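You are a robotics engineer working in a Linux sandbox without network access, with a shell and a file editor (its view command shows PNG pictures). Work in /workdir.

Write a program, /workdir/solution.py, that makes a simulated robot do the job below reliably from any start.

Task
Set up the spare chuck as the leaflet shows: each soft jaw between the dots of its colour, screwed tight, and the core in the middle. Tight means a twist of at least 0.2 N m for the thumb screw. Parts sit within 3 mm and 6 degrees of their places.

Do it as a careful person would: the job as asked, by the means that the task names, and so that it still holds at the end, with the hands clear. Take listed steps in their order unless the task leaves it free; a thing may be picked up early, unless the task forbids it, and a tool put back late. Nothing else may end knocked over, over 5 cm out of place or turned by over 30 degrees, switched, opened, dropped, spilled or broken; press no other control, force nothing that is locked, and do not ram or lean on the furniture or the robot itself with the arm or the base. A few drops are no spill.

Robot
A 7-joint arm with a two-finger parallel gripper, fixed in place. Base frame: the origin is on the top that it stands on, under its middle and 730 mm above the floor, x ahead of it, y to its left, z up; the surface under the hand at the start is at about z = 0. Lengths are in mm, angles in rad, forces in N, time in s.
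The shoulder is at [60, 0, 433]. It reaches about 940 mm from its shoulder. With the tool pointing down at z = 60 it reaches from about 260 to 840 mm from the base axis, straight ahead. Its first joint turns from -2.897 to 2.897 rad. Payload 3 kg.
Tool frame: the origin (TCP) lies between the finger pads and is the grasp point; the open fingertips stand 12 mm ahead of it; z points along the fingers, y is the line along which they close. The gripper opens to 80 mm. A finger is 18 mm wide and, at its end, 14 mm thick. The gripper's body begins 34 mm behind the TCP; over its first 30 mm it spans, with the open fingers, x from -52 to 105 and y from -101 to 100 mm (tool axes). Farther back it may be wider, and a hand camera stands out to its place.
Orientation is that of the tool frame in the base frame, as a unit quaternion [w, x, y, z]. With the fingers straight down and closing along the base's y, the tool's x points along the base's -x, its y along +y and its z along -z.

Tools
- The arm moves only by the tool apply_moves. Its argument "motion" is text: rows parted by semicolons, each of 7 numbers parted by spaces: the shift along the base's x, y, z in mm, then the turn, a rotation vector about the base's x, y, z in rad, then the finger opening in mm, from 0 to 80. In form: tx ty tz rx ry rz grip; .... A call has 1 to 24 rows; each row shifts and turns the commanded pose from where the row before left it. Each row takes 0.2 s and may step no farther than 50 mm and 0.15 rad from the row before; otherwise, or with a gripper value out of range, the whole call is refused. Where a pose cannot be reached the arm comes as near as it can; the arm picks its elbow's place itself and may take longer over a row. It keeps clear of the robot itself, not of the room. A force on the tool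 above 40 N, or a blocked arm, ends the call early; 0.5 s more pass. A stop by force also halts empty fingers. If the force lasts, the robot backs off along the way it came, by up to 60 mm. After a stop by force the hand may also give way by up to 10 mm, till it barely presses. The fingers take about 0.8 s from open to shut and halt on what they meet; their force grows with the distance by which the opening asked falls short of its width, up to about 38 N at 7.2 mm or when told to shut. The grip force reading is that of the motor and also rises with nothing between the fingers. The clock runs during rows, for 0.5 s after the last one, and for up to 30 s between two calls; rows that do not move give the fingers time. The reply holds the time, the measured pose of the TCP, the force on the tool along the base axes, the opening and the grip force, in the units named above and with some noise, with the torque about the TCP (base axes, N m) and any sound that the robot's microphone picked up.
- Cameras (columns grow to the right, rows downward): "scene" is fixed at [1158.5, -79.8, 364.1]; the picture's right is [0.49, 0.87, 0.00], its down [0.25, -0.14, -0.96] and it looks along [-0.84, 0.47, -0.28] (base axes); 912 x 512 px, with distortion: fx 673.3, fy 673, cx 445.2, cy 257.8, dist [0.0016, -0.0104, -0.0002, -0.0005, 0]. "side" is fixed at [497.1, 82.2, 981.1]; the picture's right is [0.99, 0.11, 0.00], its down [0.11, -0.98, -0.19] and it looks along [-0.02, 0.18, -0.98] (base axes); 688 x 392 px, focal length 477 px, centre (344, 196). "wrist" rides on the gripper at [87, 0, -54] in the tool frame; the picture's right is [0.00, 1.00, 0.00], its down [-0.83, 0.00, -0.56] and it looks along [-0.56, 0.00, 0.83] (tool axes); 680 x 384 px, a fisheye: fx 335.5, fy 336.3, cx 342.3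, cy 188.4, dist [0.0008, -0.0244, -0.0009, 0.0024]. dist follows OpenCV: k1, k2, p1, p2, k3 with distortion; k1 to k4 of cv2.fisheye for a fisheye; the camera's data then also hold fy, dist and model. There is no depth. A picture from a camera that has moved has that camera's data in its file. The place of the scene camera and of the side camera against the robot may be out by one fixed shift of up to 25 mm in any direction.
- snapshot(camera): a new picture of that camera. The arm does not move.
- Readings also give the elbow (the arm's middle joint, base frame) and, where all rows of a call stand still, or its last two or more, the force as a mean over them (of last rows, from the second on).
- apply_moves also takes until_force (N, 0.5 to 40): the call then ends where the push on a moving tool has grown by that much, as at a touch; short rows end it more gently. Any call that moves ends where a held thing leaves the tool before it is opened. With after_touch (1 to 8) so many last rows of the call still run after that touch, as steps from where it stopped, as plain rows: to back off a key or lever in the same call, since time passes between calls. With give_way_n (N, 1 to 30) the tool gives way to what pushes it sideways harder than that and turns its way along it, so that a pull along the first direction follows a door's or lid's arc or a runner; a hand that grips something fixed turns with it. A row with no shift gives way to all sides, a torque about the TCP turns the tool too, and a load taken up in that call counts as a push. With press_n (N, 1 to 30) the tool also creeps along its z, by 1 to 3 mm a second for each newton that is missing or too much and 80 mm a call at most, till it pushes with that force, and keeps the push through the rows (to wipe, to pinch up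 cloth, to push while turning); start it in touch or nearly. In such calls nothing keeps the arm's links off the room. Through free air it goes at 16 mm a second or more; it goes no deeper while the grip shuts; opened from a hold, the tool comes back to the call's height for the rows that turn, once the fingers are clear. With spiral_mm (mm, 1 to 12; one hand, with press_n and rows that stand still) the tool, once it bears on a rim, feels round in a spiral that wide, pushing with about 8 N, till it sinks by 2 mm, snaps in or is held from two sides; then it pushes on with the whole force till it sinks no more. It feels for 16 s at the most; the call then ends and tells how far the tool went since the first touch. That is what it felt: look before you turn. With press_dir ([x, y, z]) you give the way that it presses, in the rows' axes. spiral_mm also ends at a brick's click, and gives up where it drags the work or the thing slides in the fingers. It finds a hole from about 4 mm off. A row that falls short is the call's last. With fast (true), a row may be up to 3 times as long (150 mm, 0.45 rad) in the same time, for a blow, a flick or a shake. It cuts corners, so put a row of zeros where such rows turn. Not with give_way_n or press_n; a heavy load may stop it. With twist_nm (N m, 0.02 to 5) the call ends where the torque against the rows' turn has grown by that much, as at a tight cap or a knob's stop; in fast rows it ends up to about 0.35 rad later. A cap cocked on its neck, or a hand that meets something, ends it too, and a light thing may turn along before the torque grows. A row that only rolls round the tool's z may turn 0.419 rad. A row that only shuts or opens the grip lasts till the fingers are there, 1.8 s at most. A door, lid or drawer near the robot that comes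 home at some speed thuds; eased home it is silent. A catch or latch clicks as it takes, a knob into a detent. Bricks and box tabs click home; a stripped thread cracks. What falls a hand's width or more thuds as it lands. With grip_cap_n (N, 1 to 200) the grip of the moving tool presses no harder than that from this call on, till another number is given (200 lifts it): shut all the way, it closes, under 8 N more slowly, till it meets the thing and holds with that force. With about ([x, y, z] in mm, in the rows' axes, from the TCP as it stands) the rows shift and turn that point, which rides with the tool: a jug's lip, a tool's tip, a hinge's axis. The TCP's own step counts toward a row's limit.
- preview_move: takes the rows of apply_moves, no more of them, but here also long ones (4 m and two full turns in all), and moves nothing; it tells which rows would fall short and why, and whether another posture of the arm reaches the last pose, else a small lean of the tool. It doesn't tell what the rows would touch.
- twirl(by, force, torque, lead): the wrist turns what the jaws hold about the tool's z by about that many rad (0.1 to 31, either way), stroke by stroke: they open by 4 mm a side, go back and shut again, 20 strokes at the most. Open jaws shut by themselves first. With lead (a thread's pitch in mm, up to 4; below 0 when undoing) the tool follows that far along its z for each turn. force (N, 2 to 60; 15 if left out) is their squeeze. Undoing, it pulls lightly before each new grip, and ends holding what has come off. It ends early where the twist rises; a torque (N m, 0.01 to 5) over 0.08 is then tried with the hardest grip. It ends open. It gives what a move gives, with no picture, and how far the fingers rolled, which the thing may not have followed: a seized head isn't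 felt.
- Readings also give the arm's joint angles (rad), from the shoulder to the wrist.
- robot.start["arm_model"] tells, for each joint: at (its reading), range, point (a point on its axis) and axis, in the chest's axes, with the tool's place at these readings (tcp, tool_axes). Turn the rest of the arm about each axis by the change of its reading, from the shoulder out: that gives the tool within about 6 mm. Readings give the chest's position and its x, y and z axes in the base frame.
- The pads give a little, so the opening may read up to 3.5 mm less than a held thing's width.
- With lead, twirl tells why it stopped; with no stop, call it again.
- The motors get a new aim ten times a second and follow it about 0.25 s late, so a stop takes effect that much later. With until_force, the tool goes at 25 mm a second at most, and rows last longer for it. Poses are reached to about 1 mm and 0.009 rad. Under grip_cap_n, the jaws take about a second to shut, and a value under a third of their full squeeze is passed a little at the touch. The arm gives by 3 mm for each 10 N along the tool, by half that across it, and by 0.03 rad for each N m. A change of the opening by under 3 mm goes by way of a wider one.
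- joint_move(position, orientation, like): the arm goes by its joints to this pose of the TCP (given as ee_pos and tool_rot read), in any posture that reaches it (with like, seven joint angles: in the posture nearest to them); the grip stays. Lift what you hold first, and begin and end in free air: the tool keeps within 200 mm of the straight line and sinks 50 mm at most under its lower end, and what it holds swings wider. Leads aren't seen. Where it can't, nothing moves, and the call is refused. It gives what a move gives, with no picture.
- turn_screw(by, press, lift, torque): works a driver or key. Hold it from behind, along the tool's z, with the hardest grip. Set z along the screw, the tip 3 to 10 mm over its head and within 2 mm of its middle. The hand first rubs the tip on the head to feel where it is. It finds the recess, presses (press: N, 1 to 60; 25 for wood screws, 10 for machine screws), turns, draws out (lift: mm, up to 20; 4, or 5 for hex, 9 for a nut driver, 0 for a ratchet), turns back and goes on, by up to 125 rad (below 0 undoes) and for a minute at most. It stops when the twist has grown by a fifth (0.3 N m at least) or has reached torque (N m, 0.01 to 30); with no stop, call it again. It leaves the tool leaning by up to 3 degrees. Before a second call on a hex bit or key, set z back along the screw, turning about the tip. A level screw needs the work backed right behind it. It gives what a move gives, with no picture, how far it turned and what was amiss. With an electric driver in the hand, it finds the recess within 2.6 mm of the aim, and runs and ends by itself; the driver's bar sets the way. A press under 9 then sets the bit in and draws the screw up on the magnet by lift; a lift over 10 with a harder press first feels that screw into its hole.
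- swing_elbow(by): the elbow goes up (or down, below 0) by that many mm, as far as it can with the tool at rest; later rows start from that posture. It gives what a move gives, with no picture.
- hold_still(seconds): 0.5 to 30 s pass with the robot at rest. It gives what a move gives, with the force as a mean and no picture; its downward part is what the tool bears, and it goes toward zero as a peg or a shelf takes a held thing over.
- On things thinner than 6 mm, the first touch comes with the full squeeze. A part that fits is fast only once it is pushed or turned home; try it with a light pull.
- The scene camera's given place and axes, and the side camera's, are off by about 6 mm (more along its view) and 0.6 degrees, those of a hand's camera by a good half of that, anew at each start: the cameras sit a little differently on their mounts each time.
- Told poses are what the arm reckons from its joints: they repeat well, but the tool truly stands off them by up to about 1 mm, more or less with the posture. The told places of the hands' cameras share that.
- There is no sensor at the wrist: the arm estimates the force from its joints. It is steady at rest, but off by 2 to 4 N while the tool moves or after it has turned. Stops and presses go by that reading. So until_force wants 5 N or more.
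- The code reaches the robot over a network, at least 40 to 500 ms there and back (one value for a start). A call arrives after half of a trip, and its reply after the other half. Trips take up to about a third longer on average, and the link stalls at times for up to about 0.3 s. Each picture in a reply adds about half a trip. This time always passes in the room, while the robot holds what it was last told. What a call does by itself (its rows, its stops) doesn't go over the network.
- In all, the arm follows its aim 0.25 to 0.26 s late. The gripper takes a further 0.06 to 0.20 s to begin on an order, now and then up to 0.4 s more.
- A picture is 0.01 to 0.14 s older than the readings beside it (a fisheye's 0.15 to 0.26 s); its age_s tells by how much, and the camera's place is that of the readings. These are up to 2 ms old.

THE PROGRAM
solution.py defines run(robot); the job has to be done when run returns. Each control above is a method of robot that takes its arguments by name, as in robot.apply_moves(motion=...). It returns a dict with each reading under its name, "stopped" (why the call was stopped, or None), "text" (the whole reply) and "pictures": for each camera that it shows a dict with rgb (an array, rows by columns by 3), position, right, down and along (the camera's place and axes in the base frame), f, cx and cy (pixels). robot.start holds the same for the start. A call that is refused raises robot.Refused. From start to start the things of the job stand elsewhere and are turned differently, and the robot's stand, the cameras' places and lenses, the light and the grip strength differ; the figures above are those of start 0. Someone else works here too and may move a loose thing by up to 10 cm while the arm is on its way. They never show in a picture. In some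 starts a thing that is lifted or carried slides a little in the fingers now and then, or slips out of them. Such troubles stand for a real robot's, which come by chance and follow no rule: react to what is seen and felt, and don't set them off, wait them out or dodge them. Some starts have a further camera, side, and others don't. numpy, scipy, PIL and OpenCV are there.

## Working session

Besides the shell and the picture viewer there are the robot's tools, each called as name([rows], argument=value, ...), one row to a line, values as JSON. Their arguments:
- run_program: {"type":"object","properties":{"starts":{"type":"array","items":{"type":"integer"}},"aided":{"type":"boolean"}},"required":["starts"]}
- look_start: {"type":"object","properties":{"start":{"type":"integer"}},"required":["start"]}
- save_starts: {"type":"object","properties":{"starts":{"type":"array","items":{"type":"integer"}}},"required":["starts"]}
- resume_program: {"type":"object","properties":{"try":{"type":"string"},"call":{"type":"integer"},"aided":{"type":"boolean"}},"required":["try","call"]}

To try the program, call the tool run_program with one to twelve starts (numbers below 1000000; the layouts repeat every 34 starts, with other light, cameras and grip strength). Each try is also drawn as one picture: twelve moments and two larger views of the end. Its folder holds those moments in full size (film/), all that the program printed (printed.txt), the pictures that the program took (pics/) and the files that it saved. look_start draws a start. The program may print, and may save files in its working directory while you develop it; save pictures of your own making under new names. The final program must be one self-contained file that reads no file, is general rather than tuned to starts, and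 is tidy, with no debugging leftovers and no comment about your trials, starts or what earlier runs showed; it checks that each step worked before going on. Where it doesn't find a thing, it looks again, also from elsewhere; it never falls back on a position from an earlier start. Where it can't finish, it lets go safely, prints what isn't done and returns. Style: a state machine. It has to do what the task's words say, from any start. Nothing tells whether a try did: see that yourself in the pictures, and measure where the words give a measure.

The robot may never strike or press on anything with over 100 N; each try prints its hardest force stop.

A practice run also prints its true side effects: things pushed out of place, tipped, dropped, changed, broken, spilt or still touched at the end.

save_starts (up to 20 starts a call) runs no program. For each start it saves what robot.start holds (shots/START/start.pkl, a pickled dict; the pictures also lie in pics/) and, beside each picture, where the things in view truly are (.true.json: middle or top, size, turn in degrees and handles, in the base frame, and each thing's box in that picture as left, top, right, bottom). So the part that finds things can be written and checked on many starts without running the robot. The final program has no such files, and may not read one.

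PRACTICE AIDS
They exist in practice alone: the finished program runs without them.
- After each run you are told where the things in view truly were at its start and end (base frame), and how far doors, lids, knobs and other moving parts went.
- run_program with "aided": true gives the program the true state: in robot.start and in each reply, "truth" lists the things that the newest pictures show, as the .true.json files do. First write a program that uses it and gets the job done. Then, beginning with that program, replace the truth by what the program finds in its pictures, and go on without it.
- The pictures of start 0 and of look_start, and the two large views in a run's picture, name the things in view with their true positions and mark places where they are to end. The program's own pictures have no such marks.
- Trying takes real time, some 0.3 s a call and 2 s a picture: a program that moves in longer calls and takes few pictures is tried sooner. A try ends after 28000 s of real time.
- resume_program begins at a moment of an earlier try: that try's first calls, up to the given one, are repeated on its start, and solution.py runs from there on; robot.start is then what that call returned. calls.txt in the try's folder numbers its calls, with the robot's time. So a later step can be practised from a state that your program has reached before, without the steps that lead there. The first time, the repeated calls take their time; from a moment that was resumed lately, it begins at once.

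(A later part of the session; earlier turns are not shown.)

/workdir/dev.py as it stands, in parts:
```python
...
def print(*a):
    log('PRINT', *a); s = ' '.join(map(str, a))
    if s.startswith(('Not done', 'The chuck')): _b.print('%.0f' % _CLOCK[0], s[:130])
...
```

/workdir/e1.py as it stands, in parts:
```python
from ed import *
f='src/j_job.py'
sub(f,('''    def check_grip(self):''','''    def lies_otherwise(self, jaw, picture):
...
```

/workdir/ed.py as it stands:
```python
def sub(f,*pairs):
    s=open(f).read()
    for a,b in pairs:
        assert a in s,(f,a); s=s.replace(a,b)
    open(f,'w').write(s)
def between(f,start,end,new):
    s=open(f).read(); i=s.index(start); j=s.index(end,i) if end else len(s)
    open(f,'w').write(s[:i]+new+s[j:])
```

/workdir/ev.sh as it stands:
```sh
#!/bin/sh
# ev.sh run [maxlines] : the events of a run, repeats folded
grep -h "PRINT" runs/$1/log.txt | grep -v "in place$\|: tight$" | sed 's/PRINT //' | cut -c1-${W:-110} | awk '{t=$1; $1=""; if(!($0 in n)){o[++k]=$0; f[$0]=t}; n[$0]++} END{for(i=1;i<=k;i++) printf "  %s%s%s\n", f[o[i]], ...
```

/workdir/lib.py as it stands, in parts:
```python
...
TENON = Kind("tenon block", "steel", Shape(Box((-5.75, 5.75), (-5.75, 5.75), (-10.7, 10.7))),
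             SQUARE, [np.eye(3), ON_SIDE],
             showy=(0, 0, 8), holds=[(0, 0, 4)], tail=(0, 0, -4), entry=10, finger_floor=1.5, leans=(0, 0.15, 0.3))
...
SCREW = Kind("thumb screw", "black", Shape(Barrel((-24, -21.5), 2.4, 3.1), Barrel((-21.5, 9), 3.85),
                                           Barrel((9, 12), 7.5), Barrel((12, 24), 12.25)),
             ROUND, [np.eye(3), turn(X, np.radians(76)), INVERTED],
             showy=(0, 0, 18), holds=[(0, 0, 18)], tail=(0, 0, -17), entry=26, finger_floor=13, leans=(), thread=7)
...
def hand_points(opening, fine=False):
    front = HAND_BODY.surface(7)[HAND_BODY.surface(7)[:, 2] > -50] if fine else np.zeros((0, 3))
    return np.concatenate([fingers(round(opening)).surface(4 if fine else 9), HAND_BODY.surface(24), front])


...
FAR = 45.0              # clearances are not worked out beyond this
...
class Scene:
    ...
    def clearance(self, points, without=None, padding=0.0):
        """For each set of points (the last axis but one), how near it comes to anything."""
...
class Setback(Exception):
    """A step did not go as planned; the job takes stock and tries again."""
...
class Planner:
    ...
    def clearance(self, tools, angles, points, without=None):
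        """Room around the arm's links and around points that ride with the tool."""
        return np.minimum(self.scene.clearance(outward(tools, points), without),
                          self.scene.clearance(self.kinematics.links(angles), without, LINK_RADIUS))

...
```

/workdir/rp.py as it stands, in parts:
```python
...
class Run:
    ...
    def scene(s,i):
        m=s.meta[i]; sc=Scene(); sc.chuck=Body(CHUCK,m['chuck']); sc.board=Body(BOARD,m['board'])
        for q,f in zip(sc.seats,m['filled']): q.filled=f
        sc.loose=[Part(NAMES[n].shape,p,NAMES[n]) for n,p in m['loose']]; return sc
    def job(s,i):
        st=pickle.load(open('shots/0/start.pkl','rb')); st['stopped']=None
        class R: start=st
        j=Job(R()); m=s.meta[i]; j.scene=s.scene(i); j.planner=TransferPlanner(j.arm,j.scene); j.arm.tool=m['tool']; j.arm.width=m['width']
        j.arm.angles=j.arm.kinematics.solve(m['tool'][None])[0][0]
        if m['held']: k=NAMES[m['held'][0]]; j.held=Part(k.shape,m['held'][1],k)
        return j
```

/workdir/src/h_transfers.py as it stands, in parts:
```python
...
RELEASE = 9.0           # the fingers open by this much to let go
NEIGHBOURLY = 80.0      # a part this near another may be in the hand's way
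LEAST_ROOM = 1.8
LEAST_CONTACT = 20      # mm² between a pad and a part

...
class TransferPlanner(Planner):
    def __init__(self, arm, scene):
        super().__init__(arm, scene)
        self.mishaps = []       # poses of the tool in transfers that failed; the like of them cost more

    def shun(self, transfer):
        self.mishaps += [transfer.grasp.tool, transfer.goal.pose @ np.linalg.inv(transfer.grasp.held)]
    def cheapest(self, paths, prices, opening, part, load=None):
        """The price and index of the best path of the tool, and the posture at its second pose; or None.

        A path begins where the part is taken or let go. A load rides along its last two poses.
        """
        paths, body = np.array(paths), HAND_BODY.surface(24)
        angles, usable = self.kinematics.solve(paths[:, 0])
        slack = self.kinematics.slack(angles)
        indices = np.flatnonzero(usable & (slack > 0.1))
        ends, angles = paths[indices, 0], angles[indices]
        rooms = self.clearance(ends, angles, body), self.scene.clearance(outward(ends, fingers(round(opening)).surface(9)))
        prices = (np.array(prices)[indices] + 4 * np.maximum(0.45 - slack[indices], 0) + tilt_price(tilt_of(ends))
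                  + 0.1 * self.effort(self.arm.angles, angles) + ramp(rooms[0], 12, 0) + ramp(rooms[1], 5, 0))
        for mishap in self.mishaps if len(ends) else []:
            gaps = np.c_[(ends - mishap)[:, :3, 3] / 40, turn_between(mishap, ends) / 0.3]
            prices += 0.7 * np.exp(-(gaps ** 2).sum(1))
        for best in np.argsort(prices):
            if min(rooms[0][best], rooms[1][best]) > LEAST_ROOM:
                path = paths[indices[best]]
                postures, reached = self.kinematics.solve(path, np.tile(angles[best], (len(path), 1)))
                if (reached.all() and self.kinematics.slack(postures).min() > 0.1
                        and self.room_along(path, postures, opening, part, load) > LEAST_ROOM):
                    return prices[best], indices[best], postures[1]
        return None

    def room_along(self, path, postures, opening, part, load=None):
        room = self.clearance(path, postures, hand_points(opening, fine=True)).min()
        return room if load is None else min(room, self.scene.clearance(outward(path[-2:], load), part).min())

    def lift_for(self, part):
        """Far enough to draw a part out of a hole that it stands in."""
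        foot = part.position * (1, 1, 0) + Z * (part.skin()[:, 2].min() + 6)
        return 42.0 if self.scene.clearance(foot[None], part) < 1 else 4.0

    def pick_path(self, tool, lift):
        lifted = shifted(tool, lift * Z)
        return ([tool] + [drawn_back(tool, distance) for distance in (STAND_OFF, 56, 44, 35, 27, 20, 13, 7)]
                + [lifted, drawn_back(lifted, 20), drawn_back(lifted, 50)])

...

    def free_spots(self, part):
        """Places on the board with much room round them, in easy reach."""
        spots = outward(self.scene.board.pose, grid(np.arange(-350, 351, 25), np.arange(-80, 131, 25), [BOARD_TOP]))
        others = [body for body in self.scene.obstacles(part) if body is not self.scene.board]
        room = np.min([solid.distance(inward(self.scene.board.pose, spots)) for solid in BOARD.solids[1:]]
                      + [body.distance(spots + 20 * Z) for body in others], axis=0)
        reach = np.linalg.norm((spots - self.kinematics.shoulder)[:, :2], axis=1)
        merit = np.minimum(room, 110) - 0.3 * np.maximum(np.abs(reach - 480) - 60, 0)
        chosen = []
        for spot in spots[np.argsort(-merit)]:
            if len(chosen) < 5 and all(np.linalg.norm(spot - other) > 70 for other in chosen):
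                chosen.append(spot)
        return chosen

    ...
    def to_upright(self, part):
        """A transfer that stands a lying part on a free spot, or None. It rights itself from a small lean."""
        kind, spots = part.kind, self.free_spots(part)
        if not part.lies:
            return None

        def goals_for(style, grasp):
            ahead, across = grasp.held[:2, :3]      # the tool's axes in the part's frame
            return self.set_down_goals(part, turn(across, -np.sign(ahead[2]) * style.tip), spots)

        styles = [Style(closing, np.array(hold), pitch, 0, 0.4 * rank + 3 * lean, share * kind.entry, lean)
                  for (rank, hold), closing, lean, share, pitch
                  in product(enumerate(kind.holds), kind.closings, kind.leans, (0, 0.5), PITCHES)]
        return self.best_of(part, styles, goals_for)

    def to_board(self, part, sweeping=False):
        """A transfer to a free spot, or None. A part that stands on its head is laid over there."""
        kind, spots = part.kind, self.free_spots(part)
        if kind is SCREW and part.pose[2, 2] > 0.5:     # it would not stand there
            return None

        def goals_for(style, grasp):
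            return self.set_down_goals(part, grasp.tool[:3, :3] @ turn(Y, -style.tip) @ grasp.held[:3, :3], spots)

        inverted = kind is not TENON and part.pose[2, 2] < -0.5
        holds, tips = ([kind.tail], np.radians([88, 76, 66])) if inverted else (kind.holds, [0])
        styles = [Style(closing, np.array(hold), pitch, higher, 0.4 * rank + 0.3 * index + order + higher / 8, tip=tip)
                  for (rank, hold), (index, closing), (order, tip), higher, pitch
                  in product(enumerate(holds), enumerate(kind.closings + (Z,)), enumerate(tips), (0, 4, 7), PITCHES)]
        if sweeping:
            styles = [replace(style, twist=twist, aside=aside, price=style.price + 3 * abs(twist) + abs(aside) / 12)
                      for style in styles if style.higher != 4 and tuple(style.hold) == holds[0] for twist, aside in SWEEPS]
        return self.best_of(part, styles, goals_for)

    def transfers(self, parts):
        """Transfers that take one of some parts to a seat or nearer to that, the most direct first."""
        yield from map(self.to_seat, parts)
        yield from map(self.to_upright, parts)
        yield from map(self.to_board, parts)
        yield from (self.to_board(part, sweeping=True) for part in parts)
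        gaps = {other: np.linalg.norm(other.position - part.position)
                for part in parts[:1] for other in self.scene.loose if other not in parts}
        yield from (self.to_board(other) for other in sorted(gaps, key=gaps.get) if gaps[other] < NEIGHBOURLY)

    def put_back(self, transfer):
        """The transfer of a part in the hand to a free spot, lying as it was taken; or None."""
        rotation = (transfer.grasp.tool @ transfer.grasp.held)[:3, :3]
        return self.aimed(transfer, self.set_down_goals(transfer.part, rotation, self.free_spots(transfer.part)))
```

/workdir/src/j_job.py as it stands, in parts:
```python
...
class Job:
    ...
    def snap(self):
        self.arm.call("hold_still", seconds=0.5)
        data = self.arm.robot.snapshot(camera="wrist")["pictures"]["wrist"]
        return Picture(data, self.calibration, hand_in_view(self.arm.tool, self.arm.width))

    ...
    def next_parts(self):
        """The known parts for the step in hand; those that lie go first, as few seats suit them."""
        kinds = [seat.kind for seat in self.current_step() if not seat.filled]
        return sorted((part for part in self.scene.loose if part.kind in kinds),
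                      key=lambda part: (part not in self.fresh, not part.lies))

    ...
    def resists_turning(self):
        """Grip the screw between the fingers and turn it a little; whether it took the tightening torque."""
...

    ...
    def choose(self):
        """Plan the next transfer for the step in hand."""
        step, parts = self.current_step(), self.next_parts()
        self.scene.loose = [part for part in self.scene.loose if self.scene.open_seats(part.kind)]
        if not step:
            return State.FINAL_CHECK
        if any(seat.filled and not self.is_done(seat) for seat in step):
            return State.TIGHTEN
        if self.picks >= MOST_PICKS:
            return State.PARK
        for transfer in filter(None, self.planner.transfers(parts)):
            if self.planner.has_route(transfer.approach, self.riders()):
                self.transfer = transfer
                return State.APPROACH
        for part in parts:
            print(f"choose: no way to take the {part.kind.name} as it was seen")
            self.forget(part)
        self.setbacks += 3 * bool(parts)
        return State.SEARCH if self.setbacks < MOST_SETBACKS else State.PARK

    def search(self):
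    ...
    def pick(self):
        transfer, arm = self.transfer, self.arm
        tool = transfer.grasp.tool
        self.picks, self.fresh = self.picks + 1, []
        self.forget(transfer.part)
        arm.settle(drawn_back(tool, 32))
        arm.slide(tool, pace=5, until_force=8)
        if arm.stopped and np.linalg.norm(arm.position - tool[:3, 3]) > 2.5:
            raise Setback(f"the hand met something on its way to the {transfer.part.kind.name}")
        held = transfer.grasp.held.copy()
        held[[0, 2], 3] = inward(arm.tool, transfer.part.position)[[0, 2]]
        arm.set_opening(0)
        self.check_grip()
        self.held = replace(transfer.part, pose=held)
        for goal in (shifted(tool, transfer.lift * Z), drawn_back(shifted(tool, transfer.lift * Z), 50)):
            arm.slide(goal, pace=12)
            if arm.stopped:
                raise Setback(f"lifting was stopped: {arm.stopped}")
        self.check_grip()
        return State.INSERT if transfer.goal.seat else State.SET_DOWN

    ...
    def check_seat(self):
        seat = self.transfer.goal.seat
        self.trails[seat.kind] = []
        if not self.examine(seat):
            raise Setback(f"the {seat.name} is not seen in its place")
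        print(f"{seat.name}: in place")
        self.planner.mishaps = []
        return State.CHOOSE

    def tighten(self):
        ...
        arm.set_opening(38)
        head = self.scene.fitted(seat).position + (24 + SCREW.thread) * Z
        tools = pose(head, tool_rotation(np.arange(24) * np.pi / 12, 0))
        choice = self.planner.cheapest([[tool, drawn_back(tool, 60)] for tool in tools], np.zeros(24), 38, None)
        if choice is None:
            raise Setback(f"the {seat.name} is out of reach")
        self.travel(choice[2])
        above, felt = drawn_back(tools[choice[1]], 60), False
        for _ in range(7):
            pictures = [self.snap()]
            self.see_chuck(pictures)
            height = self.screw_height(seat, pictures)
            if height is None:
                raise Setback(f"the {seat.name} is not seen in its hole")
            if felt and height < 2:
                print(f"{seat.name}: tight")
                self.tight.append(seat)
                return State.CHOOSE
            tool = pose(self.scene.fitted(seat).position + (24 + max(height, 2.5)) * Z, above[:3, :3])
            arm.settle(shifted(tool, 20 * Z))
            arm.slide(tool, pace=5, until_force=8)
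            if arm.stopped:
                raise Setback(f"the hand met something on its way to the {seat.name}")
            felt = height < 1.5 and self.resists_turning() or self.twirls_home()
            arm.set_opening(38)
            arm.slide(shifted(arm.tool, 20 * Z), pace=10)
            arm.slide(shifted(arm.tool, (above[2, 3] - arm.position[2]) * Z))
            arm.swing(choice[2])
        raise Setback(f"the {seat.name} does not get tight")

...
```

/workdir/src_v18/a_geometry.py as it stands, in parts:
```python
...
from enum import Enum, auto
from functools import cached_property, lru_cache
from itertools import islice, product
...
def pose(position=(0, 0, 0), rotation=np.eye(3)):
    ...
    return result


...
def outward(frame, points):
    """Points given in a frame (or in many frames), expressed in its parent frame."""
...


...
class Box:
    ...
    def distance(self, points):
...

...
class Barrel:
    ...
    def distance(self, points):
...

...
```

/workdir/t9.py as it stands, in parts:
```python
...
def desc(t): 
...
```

```bash
cd /workdir && cp -r src src_v20 && python - <<'EOF'
from ed import *
sub('src/j_job.py',
 ("for _ in range(7):\n            pictures = [self.snap()]","for _ in range(9):\n            pictures = [self.snap()]"),
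 ("if felt and height < 2:","if felt and height < 2.6:"),
 ("felt = height < 1.5 and self.resists_turning()","felt = height < 3 and self.resists_turning()"),
 ('''        """The known parts for the step in hand; those that lie go first, as few seats suit them."""''',
  '''        """The known parts for the step in hand. Few seats suit those that lie, and screws off the rack may topple."""'''),
 ("key=lambda part: (part not in self.fresh, not part.lies))","key=lambda part: (part not in self.fresh, not part.lies, self.planner.lift_for(part)))"),
 ('''        self.setbacks += 3 * bool(parts)
''','''        self.setbacks += 3 * bool(parts)
        self.planner.least_room = LEAST_ROOM
'''),
 ('''            raise Setback(f"the hand met something on its way to the {transfer.part.kind.name}")
''','''            self.planner.least_room += 1.5
            raise Setback(f"the hand met something on its way to the {transfer.part.kind.name}")
'''),
 ("        self.planner.mishaps = []\n","        self.planner.mishaps, self.planner.least_room = [], LEAST_ROOM\n"),
)
sub('src/h_transfers.py',
 ("NEIGHBOURLY = 80.0      # a part this near another may be in the hand's way\n",""),
 ("the like of them cost more\n","the like of them cost more\n        self.least_room = LEAST_ROOM\n"),
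 ("if min(rooms[0][best], rooms[1][best]) > LEAST_ROOM:","if min(rooms[0][best], rooms[1][best]) > LEAST_ROOM:"),
 ("self.room_along(path, postures, opening, part, load) > LEAST_ROOM):","self.room_along(path, postures, opening, part, load) > self.least_room):"),
)
between('src/h_transfers.py','    def transfers(self, parts):','    def put_back','''    def transfers_of(self, parts):
        """Transfers that take one of some parts to a seat or nearer to that, the most direct first."""
        for plan in (self.to_seat, self.to_upright, self.to_board, partial(self.to_board, sweeping=True)):
            yield from filter(None, map(plan, parts))

    def in_the_way(self, part):
        """The loose parts that keep the hand from one which it could take if they were gone, the nearest first."""
        loose, self.scene.loose = self.scene.loose, [part]
        transfer = next(self.transfers_of([part]), None)
        self.scene.loose = loose
        if transfer is None:
            return []
        path = np.array(self.pick_path(transfer.grasp.tool, transfer.lift))
        points = outward(path, hand_points(transfer.grasp.opening, fine=True))
        gaps = {other: other.distance(points).min() for other in loose if other is not part}
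        return [other for other in sorted(gaps, key=gaps.get) if gaps[other] < 12]

    def transfers(self, parts):
        """The same, and after them transfers that make room for those."""
        yield from self.transfers_of(parts)
        for part in parts:
            yield from filter(None, map(self.to_board, self.in_the_way(part)))

''')
sub('src/a_geometry.py',("from functools import cached_property, lru_cache","from functools import cached_property, lru_cache, partial"))
sub('src/j_job.py',("for transfer in filter(None, self.planner.transfers(parts)):","for transfer in self.planner.transfers(parts):"))
EOF
./build.sh dev.py; export OMP_NUM_THREADS=1 OPENBLAS_NUM_THREADS=1; cat > t31.py <<'EOF'
from rp import *
from t9 import desc
import time
r=Run('020_start15'); j=r.job(74)
for lr in (1.8,3.3,4.8):
    j.planner.least_room=lr; t0=time.time()
    parts=j.next_parts() if 0 else [p for p in j.scene.loose if p.kind is TENON]
    for t in j.planner.transfers(parts): print(lr,desc(t),t.goal.pose[:3,3].round(),round(time.time()-t0))
EOF
timeout 500 python t31.py; cat t21.py | head -70
```

```text
1.8 ten p55>55 r0 $7.5 [295. 210.  19.] 6
1.8 yel p10>10 r0 $1.4 [120. 411.  20.] 12
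3.3 yel p0>0 r0 $1.2 [120. 411.  20.] 10
"""Monte Carlo: moved or fallen parts"""
from t9 import *
import t9
def chain(pl,p):
    out=[]; sc=pl.scene
    for k in range(6):
        i,t=next(((i,t) for i,t in enumerate(pl.transfers([p])) if t),(None,None))
        if not t: return None,out
        if t.goal.seat: return t,out
        out.append(('NEIGH' if t.part is not p else 'TWIST' if t.grasp.play else 'UP' if i==1 else 'BOARD')); pl.shun(t); settle(t.part,t.goal.pose)
    return None,out
L=[s for s in range(34) if s not in (2,7,17,20,32)]
def one(seed):
    rng=np.random.default_rng(seed); s=L[seed%len(L)]; arm,sc,pl=setup(s)
    c=[p for p in sc.loose if ONLY in p.kind.name]
    if not c: return None
    p=c[rng.integers(len(c))]; fall=rng.random()<FALL
    if p.kind is SCREW and p.pose[2,2]>.9: fall=True
    P0=p.pose.copy()
    for _ in range(200):
        if fall:
            c=P0[:3,3]+(sc.chuck.position-P0[:3,3])*rng.random()**2+np.r_[rng.normal(0,35,2),0]
            Rr=turn(Z,rng.random()*6.28)@p.kind.rests[1]
        else:
            a=rng.random()*6.28; c=P0[:3,3]+rng.uniform(40,100)*np.array([np.cos(a),np.sin(a),0]); Rr=P0[:3,:3]
        p.pose=pose(c,Rr); sk=p.skin(); g=sc.ground_under(sk)
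        if g.min()!=g.max(): continue
        p.pose[2,3]+=g[0]-sk[:,2].min(); sk=p.skin(); sk=sk[sk[:,2]>g[0]+4]
        if min(b.distance(sk).min() for b in sc.obstacles(p))>(1 if fall else 3.5): break
    else: return None
    for step in sc.steps:
        if any(q.kind is p.kind for q in step): break
        for q in step:
            q.filled=True; sc.loose=[o for o in sc.loose if o.kind is not q.kind]
    for o in [o for o in sc.loose if o.kind is p.kind and o is not p]:
        sc.loose.remove(o); ss=sc.open_seats(p.kind); ss[rng.integers(len(ss))].filled=True
    where=p.position.round(); loc=inward(sc.board.pose,p.position).round(); t0=time.time()
    t,o=chain(pl,p)
    return seed,s,p.kind.name,fall,where,loc,o,t is not None,round(time.time()-t0)
FALL=float(sys.argv[3]) if len(sys.argv)>3 else .3
ONLY=sys.argv[4] if len(sys.argv)>4 else ''
if __name__=='__main__':
    from collections import Counter
    res=[r for r in Pool(2).map(one,range(int(sys.argv[1]),int(sys.argv[2])),1) if r]
    print(len(res),Counter((r[3],' '.join(r[6]),r[7]) for r in res)); print('cpu max',max(r[8] for r in res))
    for r in res:
        if not r[7]: print(*r)
```

```bash
cd /workdir && python - <<'EOF'
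from ed import *
sub('src/j_job.py',
 ("        self.planner.least_room = LEAST_ROOM\n",""),
 ("            self.planner.least_room += 1.5\n",""),
 ("        self.planner.mishaps, self.planner.least_room = [], LEAST_ROOM\n","        self.planner.mishaps = []\n"),
)
sub('src/h_transfers.py',
 ("        self.least_room = LEAST_ROOM\n",""),
 ("> self.least_room):","> LEAST_ROOM):"),
 ("LEAST_ROOM = 1.8\n","LEAST_ROOM = 1.8        # between the hand and anything else\nDOUBT = 2.2             # more is left next to other loose parts, whose places are less sure\n"),
 ('''        room = self.clearance(path, postures, hand_points(opening, fine=True)).min()
''','''        points = hand_points(opening, fine=True)
        room = min([self.clearance(path, postures, points).min()]
                   + [gap - DOUBT for gap in self.gaps_to_others(part, outward(path, points)).values()])
'''),
 ('''    def room_along(''','''    def gaps_to_others(self, part, points):
        """How near some points come to each of the other loose parts."""
        return {other: other.distance(points).min() for other in self.scene.loose if other is not part
                and np.abs(points - other.position).max(-1).min() < 35 + FAR}

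    def room_along('''),
 ('''        points = outward(path, hand_points(transfer.grasp.opening, fine=True))
        gaps = {other: other.distance(points).min() for other in loose if other is not part}
''','''        gaps = self.gaps_to_others(part, outward(path, hand_points(transfer.grasp.opening, fine=True)))
'''),
 ('''    def free_spots(self, part):
        """Places on the board with much room round them, in easy reach."""''','''    def free_spots(self, part, far_from=()):
        """Places on the board in easy reach, with much room round them and still more round some points."""'''),
 ('''                      + [body.distance(spots + 20 * Z) for body in others], axis=0)''','''                      + [body.distance(spots + 20 * Z) for body in others]
                      + [np.linalg.norm(spots - point, axis=1) - 200 for point in far_from], axis=0)'''),
 ('''    def to_board(self, part, sweeping=False):''','''    def to_board(self, part, sweeping=False, far_from=()):'''),
 ('''        kind, spots = part.kind, self.free_spots(part)
        if kind is SCREW and''','''        kind, spots = part.kind, self.free_spots(part, far_from)
        if kind is SCREW and'''),
 ("map(self.to_board, self.in_the_way(part))","map(partial(self.to_board, far_from=[part.position]), self.in_the_way(part))"),
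)
sub('t21.py',("i,t=next(((i,t) for i,t in enumerate(pl.transfers([p])) if t),(None,None))","t=next(pl.transfers([p]),None)"),("'UP' if i==1 else 'BOARD'","'UP' if t.part.lies and abs(t.goal.pose[2,2])>.8 else 'BOARD'"))
sub('t31.py',("for lr in (1.8,3.3,4.8):","for lr in (1.8,):"))
EOF
./build.sh dev.py; export OMP_NUM_THREADS=1 OPENBLAS_NUM_THREADS=1; timeout 200 python t31.py; timeout 380 python t21.py 0 120 0.0 2>&1 | cut -c1-400
```

```text
1.8 yel p10>10 r0 $1.4 [370. 410.  20.] 11
120 Counter({(False, '', True): 77, (True, 'TWIST', True): 13, (True, '', True): 10, (True, '', False): 8, (False, '', False): 4, (True, 'BOARD', True): 4, (False, 'UP', True): 2, (False, 'TWIST', True): 1, (False, 'BOARD', True): 1})
cpu max 20
1 1 tenon block False [355. 833.  19.] [-403.   65.   19.] [] False 9
2 3 thumb screw True [660. 276.  17.] [190. -14.  17.] [] False 4
7 9 thumb screw True [817. 233.  17.] [347. -57.  17.] [] False 4
10 12 thumb screw True [639. 236.  17.] [119.  -4.  17.] [] False 4
41 14 core False [803. 434.  34.] [333. 144.  34.] [] False 18
53 28 thumb screw True [288. 280.  17.] [150.  -2.  17.] [] False 4
80 26 thumb screw True [663. 209.  17.] [193. -81.  17.] [] False 4
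85 31 core False [904. 210.  34.] [334.  20.  34.] [] False 20
86 33 thumb screw True [856. 207.  17.] [286.  17.  17.] [] False 6
89 3 thumb screw True [590. 304.  17.] [120.  14.  17.] [] False 5
97 12 tenon block False [139. 186.  19.] [-381.  -54.   19.] [] False 10
100 15 thumb screw True [590. 240.  17.] [120. -50.  17.] [] False 5
```

run_program(starts=[15,65,66,59,44,50,63,67,41,52,42,64], aided=true)

```text
start 15: the program ran to its end; ended at 1238 s after 533 calls; force stops 0; side effects: none; picture: runs/021_start15/film.png
truly, at the start (base frame, mm): depth stop middle [590.0, 412.0, 28.0], turned -44.0 degrees; tenon block middle [74.0, 222.0, 19.0], turned 41.0 degrees; red soft jaw middle [233.0, 361.0, 20.0], turned 128.0 degrees; tenon block middle [320.0, 137.0, 6.0], turned -91.0 degrees; yellow soft jaw middle [75.0, 339.0, 20.0], turned 47.0 degrees; tenon block middle [413.0, 440.0, 19.0], turned 97.0 degrees; blue soft jaw middle [300.0, 348.0, 20.0], turned 90.0 degrees; round mould core middle [740.0, 370.0, 35.0], turned 0.0 degrees; thumb screw middle [640.0, 250.0, 33.0], turned 0.0 degrees; thumb screw middle [705.0, 250.0, 33.0], turned 0.0 degrees; thumb screw middle [770.0, 250.0, 33.0], turned 0.0 degrees; spare chuck middle [470.0, 290.0, 35.0], turned 0.0 degrees; chuck kit board middle [470.0, 320.0, 21.0], turned 0.0 degrees; chuck leaflet middle [490.0, 603.0, 133.0], turned 0.0 degrees
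truly, at the end (base frame, mm): depth stop middle [470.0, 289.0, 52.0], turned -61.0 degrees; tenon block middle [470.0, 326.0, 63.0], turned 180.0 degrees; red soft jaw middle [470.0, 339.0, 74.0], turned 90.0 degrees; tenon block middle [501.0, 271.0, 63.0], turned -30.0 degrees; yellow soft jaw middle [427.0, 265.0, 74.0], turned -150.0 degrees; tenon block middle [438.0, 272.0, 63.0], turned 30.0 degrees; blue soft jaw middle [512.0, 265.0, 74.0], turned -30.0 degrees; round mould core middle [470.0, 290.0, 98.0], turned -67.0 degrees; thumb screw middle [470.0, 351.0, 77.0], turned -75.0 degrees; thumb screw middle [522.0, 259.0, 77.0], turned -2.0 degrees; thumb screw middle [417.0, 259.0, 77.0], turned 18.0 degrees; spare chuck middle [470.0, 290.0, 35.0], turned 0.0 degrees; chuck kit board middle [470.0, 320.0, 21.0], turned 0.0 degrees; chuck leaflet middle [490.0, 603.0, 133.0], turned 0.0 degrees
1238 The chuck is set up.

start 65: the program ran to its end; ended at 1174 s after 446 calls; force stops 0; side effects: none; picture: runs/021_start65/film.png
truly, at the start (base frame, mm): depth stop middle [556.0, 310.0, 28.0], turned -142.0 degrees; tenon block middle [402.0, 86.0, 19.0], turned -171.0 degrees; red soft jaw middle [331.0, 241.0, 20.0], turned -156.0 degrees; tenon block middle [483.0, 326.0, 19.0], turned -14.0 degrees; yellow soft jaw middle [248.0, 236.0, 20.0], turned 23.0 degrees; tenon block middle [332.0, 133.0, 19.0], turned -6.0 degrees; blue soft jaw middle [400.0, 248.0, 20.0], turned 90.0 degrees; round mould core middle [840.0, 270.0, 35.0], turned 0.0 degrees; thumb screw middle [740.0, 150.0, 33.0], turned 0.0 degrees; thumb screw middle [805.0, 150.0, 33.0], turned 0.0 degrees; thumb screw middle [860.0, 132.0, 33.0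], turned -169.0 degrees; chuck leaflet middle [570.0, 492.0, 133.0], turned 0.0 degrees; spare chuck middle [570.0, 190.0, 35.0], turned 0.0 degrees; chuck kit board middle [570.0, 220.0, 21.0], turned 0.0 degrees
truly, at the end (base frame, mm): depth stop middle [570.0, 189.0, 52.0], turned -85.0 degrees; tenon block middle [570.0, 225.0, 63.0], turned 89.0 degrees; red soft jaw middle [570.0, 237.0, 74.0], turned 89.0 degrees; tenon block middle [537.0, 170.0, 63.0], turned -61.0 degrees; yellow soft jaw middle [526.0, 164.0, 74.0], turned -151.0 degrees; tenon block middle [601.0, 169.0, 63.0], turned -30.0 degrees; blue soft jaw middle [612.0, 164.0, 74.0], turned -30.0 degrees; round mould core middle [570.0, 189.0, 98.0], turned -104.0 degrees; thumb screw middle [516.0, 159.0, 77.0], turned -10.0 degrees; thumb screw middle [570.0, 250.0, 77.0], turned -51.0 degrees; thumb screw middle [622.0, 157.0, 77.0], turned 148.0 degrees; spare chuck middle [570.0, 189.0, 35.0], turned -1.0 degrees; chuck kit board middle [570.0, 220.0, 21.0], turned 0.0 degrees; chuck leaflet middle [570.0, 492.0, 133.0], turned 0.0 degrees
1174 The chuck is set up.

start 66: the program ran to its end; ended at 1103 s after 426 calls; force stops 0; side effects: none; picture: runs/021_start66/film.png
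truly, at the start (base frame, mm): depth stop middle [690.0, 254.0, 28.0], turned 138.0 degrees; tenon block middle [195.0, 301.0, 19.0], turned -16.0 degrees; red soft jaw middle [335.0, 248.0, 20.0], turned 90.0 degrees; tenon block middle [288.0, 303.0, 19.0], turned -93.0 degrees; yellow soft jaw middle [248.0, 229.0, 20.0], turned 161.0 degrees; tenon block middle [186.0, 210.0, 19.0], turned -43.0 degrees; blue soft jaw middle [415.0, 231.0, 20.0], turned -172.0 degrees; round mould core middle [827.0, 264.0, 35.0], turned 30.0 degrees; thumb screw middle [740.0, 150.0, 33.0], turned 0.0 degrees; thumb screw middle [805.0, 150.0, 33.0], turned 0.0 degrees; thumb screw middle [874.0, 133.0, 33.0], turned 19.0 degrees; spare chuck middle [570.0, 190.0, 35.0], turned 0.0 degrees; chuck kit board middle [570.0, 220.0, 21.0], turned 0.0 degrees; chuck leaflet middle [570.0, 492.0, 133.0], turned 0.0 degrees
truly, at the end (base frame, mm): depth stop middle [570.0, 189.0, 52.0], turned 119.0 degrees; tenon block middle [537.0, 171.0, 63.0], turned 119.0 degrees; red soft jaw middle [570.0, 238.0, 74.0], turned 90.0 degrees; tenon block middle [570.0, 226.0, 63.0], turned 180.0 degrees; yellow soft jaw middle [527.0, 165.0, 74.0], turned -150.0 degrees; tenon block middle [602.0, 170.0, 63.0], turned -120.0 degrees; blue soft jaw middle [612.0, 164.0, 74.0], turned -30.0 degrees; round mould core middle [570.0, 190.0, 98.0], turned -78.0 degrees; thumb screw middle [517.0, 159.0, 77.0], turned -6.0 degrees; thumb screw middle [570.0, 250.0, 77.0], turned 29.0 degrees; thumb screw middle [623.0, 159.0, 77.0], turned 106.0 degrees; spare chuck middle [570.0, 189.0, 35.0], turned 0.0 degrees; chuck kit board middle [570.0, 220.0, 21.0], turned 0.0 degrees; chuck leaflet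 middle [570.0, 492.0, 133.0], turned 0.0 degrees
1103 The chuck is set up.

start 59: the program ran to its end; ended at 1740 s after 1049 calls; force stops 0; side effects: none; picture: runs/021_start59/film.png
truly, at the start (base frame, mm): depth stop middle [354.0, -174.0, 28.0], turned -107.0 degrees; tenon block middle [648.0, 0.0, 19.0], turned 31.0 degrees; red soft jaw middle [650.0, 163.0, 20.0], turned -152.0 degrees; tenon block middle [552.0, 167.0, 19.0], turned 80.0 degrees; yellow soft jaw middle [692.0, 199.0, 20.0], turned -45.0 degrees; tenon block middle [748.0, 237.0, 19.0], turned -4.0 degrees; blue soft jaw middle [583.0, 72.0, 20.0], turned 79.0 degrees; round mould core middle [304.0, -219.0, 35.0], turned -135.0 degrees; thumb screw middle [290.0, -64.0, 33.0], turned -135.0 degrees; thumb screw middle [244.0, -110.0, 33.0], turned -135.0 degrees; thumb screw middle [198.0, -156.0, 33.0], turned -135.0 degrees; spare chuck middle [438.0, 28.0, 35.0], turned -135.0 degrees
truly, at the end (base frame, mm): depth stop middle [438.0, 28.0, 52.0], turned -123.0 degrees; tenon block middle [523.0, 227.0, 19.0], turned -73.0 degrees; red soft jaw middle [650.0, 163.0, 20.0], turned -152.0 degrees; tenon block middle [465.0, 2.0, 63.0], turned 135.0 degrees; yellow soft jaw middle [692.0, 199.0, 20.0], turned -45.0 degrees; tenon block middle [403.0, 19.0, 63.0], turned -75.0 degrees; blue soft jaw middle [583.0, 72.0, 20.0], turned 79.0 degrees; round mould core middle [304.0, -219.0, 35.0], turned -135.0 degrees; thumb screw middle [290.0, -64.0, 33.0], turned -135.0 degrees; thumb screw middle [244.0, -110.0, 33.0], turned -135.0 degrees; thumb screw middle [198.0, -156.0, 33.0], turned -135.0 degrees; spare chuck middle [438.0, 28.0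, 35.0], turned -135.0 degrees; chuck kit board middle [460.0, 7.0, 21.0], turned -135.0 degrees; chuck leaflet middle [652.0, -186.0, 133.0], turned -135.0 degrees
1740 Not done: tenon block at yellow, red soft jaw, yellow soft jaw, blue soft jaw, thumb screw at red, thumb screw at yellow, thumb sc

start 44: the program ran to its end; ended at 1022 s after 418 calls; force stops 0; side effects: none; picture: runs/021_start44/film.png
truly, at the start (base frame, mm): depth stop middle [608.0, 186.0, 28.0], turned -113.0 degrees; tenon block middle [603.0, 324.0, 19.0], turned 125.0 degrees; red soft jaw middle [251.0, 343.0, 20.0], turned 93.0 degrees; tenon block middle [401.0, 444.0, 19.0], turned -17.0 degrees; yellow soft jaw middle [135.0, 357.0, 20.0], turned 168.0 degrees; tenon block middle [140.0, 434.0, 19.0], turned -21.0 degrees; blue soft jaw middle [307.0, 362.0, 20.0], turned 106.0 degrees; round mould core middle [740.0, 370.0, 35.0], turned 0.0 degrees; thumb screw middle [638.0, 266.0, 33.0], turned 118.0 degrees; thumb screw middle [705.0, 250.0, 33.0], turned 0.0 degrees; thumb screw middle [770.0, 250.0, 33.0], turned 0.0 degrees; spare chuck middle [470.0, 290.0, 35.0], turned 0.0 degrees; chuck leaflet middle [470.0, 593.0, 133.0], turned 0.0 degrees; chuck kit board middle [470.0, 320.0, 21.0], turned 0.0 degrees
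truly, at the end (base frame, mm): depth stop middle [470.0, 290.0, 52.0], turned -142.0 degrees; tenon block middle [438.0, 271.0, 63.0], turned 120.0 degrees; red soft jaw middle [471.0, 338.0, 74.0], turned 90.0 degrees; tenon block middle [502.0, 271.0, 63.0], turned 60.0 degrees; yellow soft jaw middle [427.0, 265.0, 74.0], turned -150.0 degrees; tenon block middle [470.0, 326.0, 63.0], turned 0.0 degrees; blue soft jaw middle [512.0, 265.0, 74.0], turned -30.0 degrees; round mould core middle [470.0, 289.0, 98.0], turned -90.0 degrees; thumb screw middle [523.0, 259.0, 77.0], turned 131.0 degrees; thumb screw middle [470.0, 350.0, 77.0], turned -36.0 degrees; thumb screw middle [417.0, 259.0, 77.0], turned -15.0 degrees; spare chuck middle [470.0, 289.0, 35.0], turned 0.0 degrees; chuck kit board middle [470.0, 320.0, 21.0], turned 0.0 degrees; chuck leaflet middle [470.0, 593.0, 133.0], turned 0.0 degrees
1022 The chuck is set up.

start 50: the program ran to its end; ended at 1247 s after 512 calls; force stops 0; side effects: none; picture: runs/021_start50/film.png
truly, at the start (base frame, mm): depth stop middle [474.0, 452.0, 28.0], turned 44.0 degrees; tenon block middle [146.0, 439.0, 19.0], turned 112.0 degrees; red soft jaw middle [223.0, 342.0, 20.0], turned 55.0 degrees; tenon block middle [191.0, 265.0, 19.0], turned 98.0 degrees; yellow soft jaw middle [128.0, 357.0, 20.0], turned 173.0 degrees; tenon block middle [106.0, 420.0, 19.0], turned -86.0 degrees; blue soft jaw middle [300.0, 348.0, 20.0], turned 90.0 degrees; round mould core middle [740.0, 370.0, 35.0], turned 0.0 degrees; thumb screw middle [640.0, 250.0, 33.0], turned 0.0 degrees; thumb screw middle [705.0, 250.0, 33.0], turned 0.0 degrees; thumb screw middle [850.0, 210.0, 32.0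], turned 173.0 degrees; spare chuck middle [470.0, 290.0, 35.0], turned 0.0 degrees; chuck kit board middle [470.0, 320.0, 21.0], turned 0.0 degrees; chuck leaflet middle [470.0, 593.0, 133.0], turned 0.0 degrees
truly, at the end (base frame, mm): depth stop middle [470.0, 290.0, 52.0], turned 159.0 degrees; red soft jaw middle [471.0, 338.0, 74.0], turned 90.0 degrees; tenon block middle [502.0, 271.0, 63.0], turned 60.0 degrees; yellow soft jaw middle [427.0, 265.0, 74.0], turned -151.0 degrees; tenon block middle [470.0, 326.0, 63.0], turned -90.0 degrees; blue soft jaw middle [512.0, 265.0, 74.0], turned -29.0 degrees; round mould core middle [469.0, 290.0, 98.0], turned 150.0 degrees; thumb screw middle [470.0, 351.0, 77.0], turned -47.0 degrees; thumb screw middle [523.0, 259.0, 77.0], turned -67.0 degrees; thumb screw middle [417.0, 259.0, 77.0], turned -64.0 degrees; spare chuck middle [470.0, 290.0, 35.0], turned 0.0 degrees; chuck kit board middle [470.0, 320.0, 21.0], turned 0.0 degrees; chuck leaflet middle [470.0, 593.0, 133.0], turned 0.0 degrees
1247 The chuck is set up.

start 63: the program ran to its end; ended at 1104 s after 452 calls; force stops 0; side effects: none; picture: runs/021_start63/film.png
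truly, at the start (base frame, mm): depth stop middle [653.0, 337.0, 28.0], turned 123.0 degrees; tenon block middle [151.0, 208.0, 19.0], turned 112.0 degrees; red soft jaw middle [235.0, 348.0, 20.0], turned 90.0 degrees; tenon block middle [357.0, 467.0, 19.0], turned -18.0 degrees; yellow soft jaw middle [85.0, 357.0, 20.0], turned -129.0 degrees; tenon block middle [253.0, 449.0, 19.0], turned 66.0 degrees; blue soft jaw middle [330.0, 338.0, 20.0], turned -62.0 degrees; round mould core middle [740.0, 370.0, 35.0], turned 0.0 degrees; thumb screw middle [640.0, 250.0, 33.0], turned 0.0 degrees; thumb screw middle [705.0, 250.0, 33.0], turned 0.0 degrees; thumb screw middle [776.0, 268.0, 33.0], turned 60.0 degrees; spare chuck middle [470.0, 290.0, 35.0], turned 0.0 degrees; chuck kit board middle [470.0, 320.0, 21.0], turned 0.0 degrees; chuck leaflet middle [470.0, 593.0, 133.0], turned 0.0 degrees
truly, at the end (base frame, mm): depth stop middle [470.0, 289.0, 52.0], turned 139.0 degrees; tenon block middle [502.0, 270.0, 63.0], turned 60.0 degrees; red soft jaw middle [471.0, 338.0, 74.0], turned 90.0 degrees; tenon block middle [470.0, 326.0, 63.0], turned 0.0 degrees; yellow soft jaw middle [428.0, 265.0, 74.0], turned -149.0 degrees; tenon block middle [438.0, 271.0, 63.0], turned 30.0 degrees; blue soft jaw middle [513.0, 264.0, 74.0], turned -30.0 degrees; round mould core middle [470.0, 290.0, 98.0], turned -103.0 degrees; thumb screw middle [417.0, 259.0, 77.0], turned -6.0 degrees; thumb screw middle [470.0, 350.0, 77.0], turned -50.0 degrees; thumb screw middle [523.0, 259.0, 77.0], turned 128.0 degrees; spare chuck middle [470.0, 289.0, 35.0], turned 0.0 degrees; chuck kit board middle [470.0, 320.0, 21.0], turned 0.0 degrees; chuck leaflet middle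 [470.0, 593.0, 133.0], turned 0.0 degrees
1104 The chuck is set up.

start 67: the program ran to its end; ended at 1404 s after 588 calls; force stops 1, the hardest at 40 N; side effects: none; picture: runs/021_start67/film.png
truly, at the start (base frame, mm): depth stop middle [713.0, 102.0, 28.0], turned 128.0 degrees; tenon block middle [383.0, 306.0, 19.0], turned 159.0 degrees; red soft jaw middle [335.0, 248.0, 20.0], turned 90.0 degrees; tenon block middle [377.0, 333.0, 19.0], turned 87.0 degrees; yellow soft jaw middle [250.0, 233.0, 20.0], turned -21.0 degrees; tenon block middle [442.0, 235.0, 19.0], turned 121.0 degrees; blue soft jaw middle [400.0, 248.0, 20.0], turned 90.0 degrees; round mould core middle [840.0, 270.0, 35.0], turned 0.0 degrees; thumb screw middle [657.0, 149.0, 32.0], turned -79.0 degrees; thumb screw middle [805.0, 150.0, 33.0], turned 0.0 degrees; thumb screw middle [870.0, 150.0, 33.0], turned 0.0 degrees; spare chuck middle [570.0, 190.0, 35.0], turned 0.0 degrees; chuck kit board middle [570.0, 220.0, 21.0], turned 0.0 degrees
truly, at the end (base frame, mm): depth stop middle [569.0, 189.0, 52.0], turned -155.0 degrees; tenon block middle [538.0, 171.0, 63.0], turned -151.0 degrees; red soft jaw middle [570.0, 239.0, 74.0], turned 90.0 degrees; tenon block middle [570.0, 226.0, 63.0], turned 90.0 degrees; yellow soft jaw middle [527.0, 166.0, 74.0], turned -151.0 degrees; tenon block middle [601.0, 171.0, 63.0], turned 57.0 degrees; blue soft jaw middle [613.0, 164.0, 74.0], turned -33.0 degrees; round mould core middle [570.0, 190.0, 98.0], turned 135.0 degrees; thumb screw middle [570.0, 250.0, 77.0], turned 147.0 degrees; thumb screw middle [622.0, 158.0, 77.0], turned -68.0 degrees; thumb screw middle [516.0, 159.0,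 77.0], turned -76.0 degrees; spare chuck middle [569.0, 189.0, 35.0], turned 0.0 degrees; chuck kit board middle [570.0, 220.0, 21.0], turned 0.0 degrees; chuck leaflet middle [570.0, 493.0, 133.0], turned 0.0 degrees
1404 The chuck is set up.

start 41: the program ran to its end; ended at 1214 s after 614 calls; force stops 0; side effects: none; picture: runs/021_start41/film.png
truly, at the start (base frame, mm): depth stop middle [599.0, 367.0, 28.0], turned 121.0 degrees; tenon block middle [365.0, 226.0, 19.0], turned 175.0 degrees; red soft jaw middle [234.0, 363.0, 20.0], turned 139.0 degrees; tenon block middle [405.0, 426.0, 19.0], turned 44.0 degrees; yellow soft jaw middle [102.0, 355.0, 20.0], turned -170.0 degrees; tenon block middle [89.0, 247.0, 19.0], turned 40.0 degrees; blue soft jaw middle [320.0, 355.0, 20.0], turned -29.0 degrees; round mould core middle [754.0, 383.0, 35.0], turned -23.0 degrees; thumb screw middle [640.0, 250.0, 33.0], turned 0.0 degrees; thumb screw middle [705.0, 250.0, 33.0], turned 0.0 degrees; thumb screw middle [770.0, 250.0, 33.0], turned 0.0 degrees; spare chuck middle [470.0, 290.0, 35.0], turned 0.0 degrees; chuck kit board middle [470.0, 320.0, 21.0], turned 0.0 degrees; chuck leaflet middle [474.0, 595.0, 133.0], turned -1.0 degrees
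truly, at the end (base frame, mm): depth stop middle [470.0, 290.0, 52.0], turned 76.0 degrees; tenon block middle [502.0, 271.0, 63.0], turned 150.0 degrees; red soft jaw middle [470.0, 339.0, 74.0], turned 90.0 degrees; tenon block middle [438.0, 272.0, 63.0], turned 120.0 degrees; yellow soft jaw middle [428.0, 265.0, 74.0], turned -150.0 degrees; tenon block middle [471.0, 327.0, 63.0], turned 90.0 degrees; blue soft jaw middle [513.0, 265.0, 74.0], turned -30.0 degrees; round mould core middle [754.0, 383.0, 35.0], turned -23.0 degrees; thumb screw middle [640.0, 250.0, 33.0], turned 0.0 degrees; thumb screw middle [523.0, 259.0, 77.0], turned -67.0 degrees; thumb screw middle [470.0, 351.0, 77.0], turned 40.0 degrees; spare chuck middle [470.0, 290.0, 35.0], turned 0.0 degrees; chuck kit board middle [470.0, 320.0, 21.0], turned 0.0 degrees
1214 Not done: thumb screw at yellow, core

start 52: the program ran to its end; ended at 1304 s after 486 calls; force stops 0; side effects: none; picture: runs/021_start52/film.png
truly, at the start (base frame, mm): depth stop middle [863.0, 248.0, 28.0], turned -102.0 degrees; tenon block middle [357.0, 144.0, 11.0], turned 12.0 degrees; red soft jaw middle [235.0, 348.0, 20.0], turned 90.0 degrees; tenon block middle [226.0, 437.0, 19.0], turned -156.0 degrees; yellow soft jaw middle [170.0, 348.0, 20.0], turned 90.0 degrees; tenon block middle [219.0, 230.0, 19.0], turned 20.0 degrees; blue soft jaw middle [300.0, 348.0, 20.0], turned 90.0 degrees; round mould core middle [740.0, 370.0, 35.0], turned 0.0 degrees; thumb screw middle [626.0, 267.0, 33.0], turned -171.0 degrees; thumb screw middle [705.0, 250.0, 33.0], turned 0.0 degrees; thumb screw middle [770.0, 250.0, 33.0], turned 0.0 degrees; spare chuck middle [470.0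, 290.0, 35.0], turned 0.0 degrees; chuck kit board middle [470.0, 320.0, 21.0], turned 0.0 degrees; chuck leaflet middle [470.0, 593.0, 133.0], turned 0.0 degrees
truly, at the end (base frame, mm): depth stop middle [470.0, 289.0, 52.0], turned 116.0 degrees; tenon block middle [471.0, 326.0, 63.0], turned 0.0 degrees; red soft jaw middle [471.0, 338.0, 74.0], turned 90.0 degrees; tenon block middle [502.0, 271.0, 63.0], turned 150.0 degrees; yellow soft jaw middle [427.0, 265.0, 74.0], turned -150.0 degrees; tenon block middle [438.0, 271.0, 63.0], turned 30.0 degrees; blue soft jaw middle [513.0, 265.0, 74.0], turned -30.0 degrees; round mould core middle [470.0, 290.0, 98.0], turned -89.0 degrees; thumb screw middle [470.0, 351.0, 77.0], turned -176.0 degrees; thumb screw middle [523.0, 259.0, 77.0], turned -7.0 degrees; thumb screw middle [417.0, 259.0, 77.0], turned -36.0 degrees; spare chuck middle [470.0, 290.0, 35.0], turned 0.0 degrees; chuck kit board middle [470.0, 320.0, 21.0], turned 0.0 degrees; chuck leaflet middle [470.0, 593.0, 133.0], turned 0.0 degrees
1303 The chuck is set up.

start 42: the program ran to its end; ended at 1241 s after 512 calls; force stops 0; side effects: none; picture: runs/021_start42/film.png
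truly, at the start (base frame, mm): depth stop middle [405.0, 170.0, 28.0], turned 43.0 degrees; tenon block middle [350.0, 455.0, 19.0], turned -174.0 degrees; red soft jaw middle [227.0, 329.0, 20.0], turned 113.0 degrees; tenon block middle [445.0, 389.0, 19.0], turned -116.0 degrees; yellow soft jaw middle [170.0, 348.0, 20.0], turned 90.0 degrees; tenon block middle [101.0, 280.0, 19.0], turned -36.0 degrees; blue soft jaw middle [316.0, 333.0, 20.0], turned -95.0 degrees; round mould core middle [740.0, 370.0, 35.0], turned 0.0 degrees; thumb screw middle [640.0, 250.0, 33.0], turned 0.0 degrees; thumb screw middle [705.0, 250.0, 33.0], turned 0.0 degrees; thumb screw middle [770.0, 250.0, 33.0], turned 0.0 degrees; spare chuck middle [470.0, 290.0, 35.0], turned 0.0 degrees; chuck kit board middle [470.0, 320.0, 21.0], turned 0.0 degrees; chuck leaflet middle [482.0, 597.0, 133.0], turned -1.0 degrees
truly, at the end (base frame, mm): depth stop middle [470.0, 289.0, 52.0], turned 72.0 degrees; tenon block middle [438.0, 271.0, 63.0], turned -60.0 degrees; red soft jaw middle [470.0, 339.0, 74.0], turned 90.0 degrees; tenon block middle [470.0, 326.0, 63.0], turned -90.0 degrees; yellow soft jaw middle [428.0, 265.0, 74.0], turned -150.0 degrees; tenon block middle [502.0, 271.0, 63.0], turned 150.0 degrees; blue soft jaw middle [512.0, 265.0, 74.0], turned -31.0 degrees; round mould core middle [470.0, 289.0, 98.0], turned 151.0 degrees; thumb screw middle [523.0, 259.0, 77.0], turned -45.0 degrees; thumb screw middle [417.0, 259.0, 77.0], turned -62.0 degrees; thumb screw middle [470.0, 350.0, 77.0], turned -99.0 degrees; spare chuck middle [470.0, 289.0, 35.0], turned 0.0 degrees; chuck kit board middle [470.0, 320.0, 21.0], turned 0.0 degrees; chuck leaflet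 middle [482.0, 597.0, 133.0], turned -1.0 degrees
1241 The chuck is set up.

start 64: the program ran to its end; ended at 1077 s after 410 calls; force stops 0; side effects: none; picture: runs/021_start64/film.png
truly, at the start (base frame, mm): depth stop middle [427.0, 277.0, 28.0], turned -10.0 degrees; tenon block middle [322.0, 274.0, 19.0], turned -27.0 degrees; red soft jaw middle [348.0, 615.0, 20.0], turned 0.0 degrees; tenon block middle [171.0, 745.0, 19.0], turned 14.0 degrees; yellow soft jaw middle [331.0, 700.0, 20.0], turned 41.0 degrees; tenon block middle [398.0, 403.0, 19.0], turned 136.0 degrees; blue soft jaw middle [348.0, 550.0, 20.0], turned 0.0 degrees; round mould core middle [353.0, 120.0, 35.0], turned 131.0 degrees; thumb screw middle [250.0, 210.0, 33.0], turned -90.0 degrees; thumb screw middle [267.0, 126.0, 33.0], turned 34.0 degrees; thumb screw middle [250.0, 80.0, 33.0], turned -90.0 degrees; chuck leaflet middle [593.0, 380.0, 133.0], turned -90.0 degrees; chuck kit board middle [320.0, 380.0, 21.0], turned -90.0 degrees; spare chuck middle [290.0, 380.0, 35.0], turned -90.0 degrees; lens cloth middle [393.0, -162.0, 20.0], its own corners [[483.0, -132.0, 1.0], [399.0, -180.0, 1.0], [257.0, -174.0, 1.0], [382.0, -127.0, 31.0]], 16% lying open
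truly, at the end (base frame, mm): depth stop middle [290.0, 380.0, 52.0], turned 40.0 degrees; tenon block middle [272.0, 347.0, 63.0], turned 150.0 degrees; red soft jaw middle [339.0, 379.0, 74.0], turned -1.0 degrees; tenon block middle [327.0, 380.0, 63.0], turned 0.0 degrees; yellow soft jaw middle [266.0, 422.0, 74.0], turned 120.0 degrees; tenon block middle [272.0, 412.0, 63.0], turned -150.0 degrees; blue soft jaw middle [265.0, 338.0, 74.0], turned -120.0 degrees; round mould core middle [291.0, 379.0, 98.0], turned -154.0 degrees; thumb screw middle [351.0, 380.0, 77.0], turned 175.0 degrees; thumb screw middle [260.0, 327.0, 77.0], turned 72.0 degrees; thumb screw middle [260.0, 433.0, 77.0], turned 55.0 degrees; spare chuck middle [290.0, 380.0, 35.0], turned -90.0 degrees; chuck kit board middle [320.0, 380.0, 21.0], turned -90.0 degrees; chuck leaflet middle [593.0, 380.0, 133.0], turned -90.0 degrees
1077 The chuck is set up.
```

```bash
cd /workdir; for s in 15 65 66 59 44 50 63 67 41 52 42 64; do echo "== $s"; W=130 ./ev.sh 021_start$s 9; done
```

```text
== 15
  136 pick: the fingers are 0 mm apart, not on the tenon block
  1180 approach: the core is not seen where it was
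  1238 The chuck is set up.
== 65
  1174 The chuck is set up.
== 66
  1103 The chuck is set up.
== 59
  99 pick: the fingers are 0 mm apart, not on the tenon block
  1740 Not done: tenon block at yellow, red soft jaw, yellow soft jaw, blue soft jaw, thumb screw at red, thumb screw at yellow, thu
== 44
  1022 The chuck is set up.
== 50
  83 pick: the fingers are 0 mm apart, not on the depth stop
  946 the thumb screw has slid in the fingers
  1247 The chuck is set up.
== 63
  104 pick: the fingers are 0 mm apart, not on the tenon block
  349 the thumb screw has slid in the fingers
  1104 The chuck is set up.
== 67
  569 pick: lifting was stopped: stopped in row 3: the force on the tool passed its limit at 40 N (the readings are from after the s
  579 the thumb screw has slid in the fingers
  952 set_down: a move was stopped: the held thing left the tool; the commanded pose is now the measured one
  1031 pick: lifting was stopped: stopped in row 5: the held thing left the tool; the commanded pose is now the measured one
  1404 The chuck is set up.
== 41
  229 insert: a move was stopped: the held thing left the tool; the commanded pose is now the measured one
  683 pick: lifting was stopped: stopped in row 1: the held thing left the tool; the commanded pose is now the measured one
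  857 search: no thumb screw is to be found x2
  1214 Not done: thumb screw at yellow, core
== 52
  98 pick: the fingers are 0 mm apart, not on the depth stop
  1303 The chuck is set up.
== 42
  119 pick: the fingers are 0 mm apart, not on the tenon block
  662 insert: a move was stopped: the held thing left the tool; the commanded pose is now the measured one
  1241 The chuck is set up.
== 64
  1077 The chuck is set up.
```

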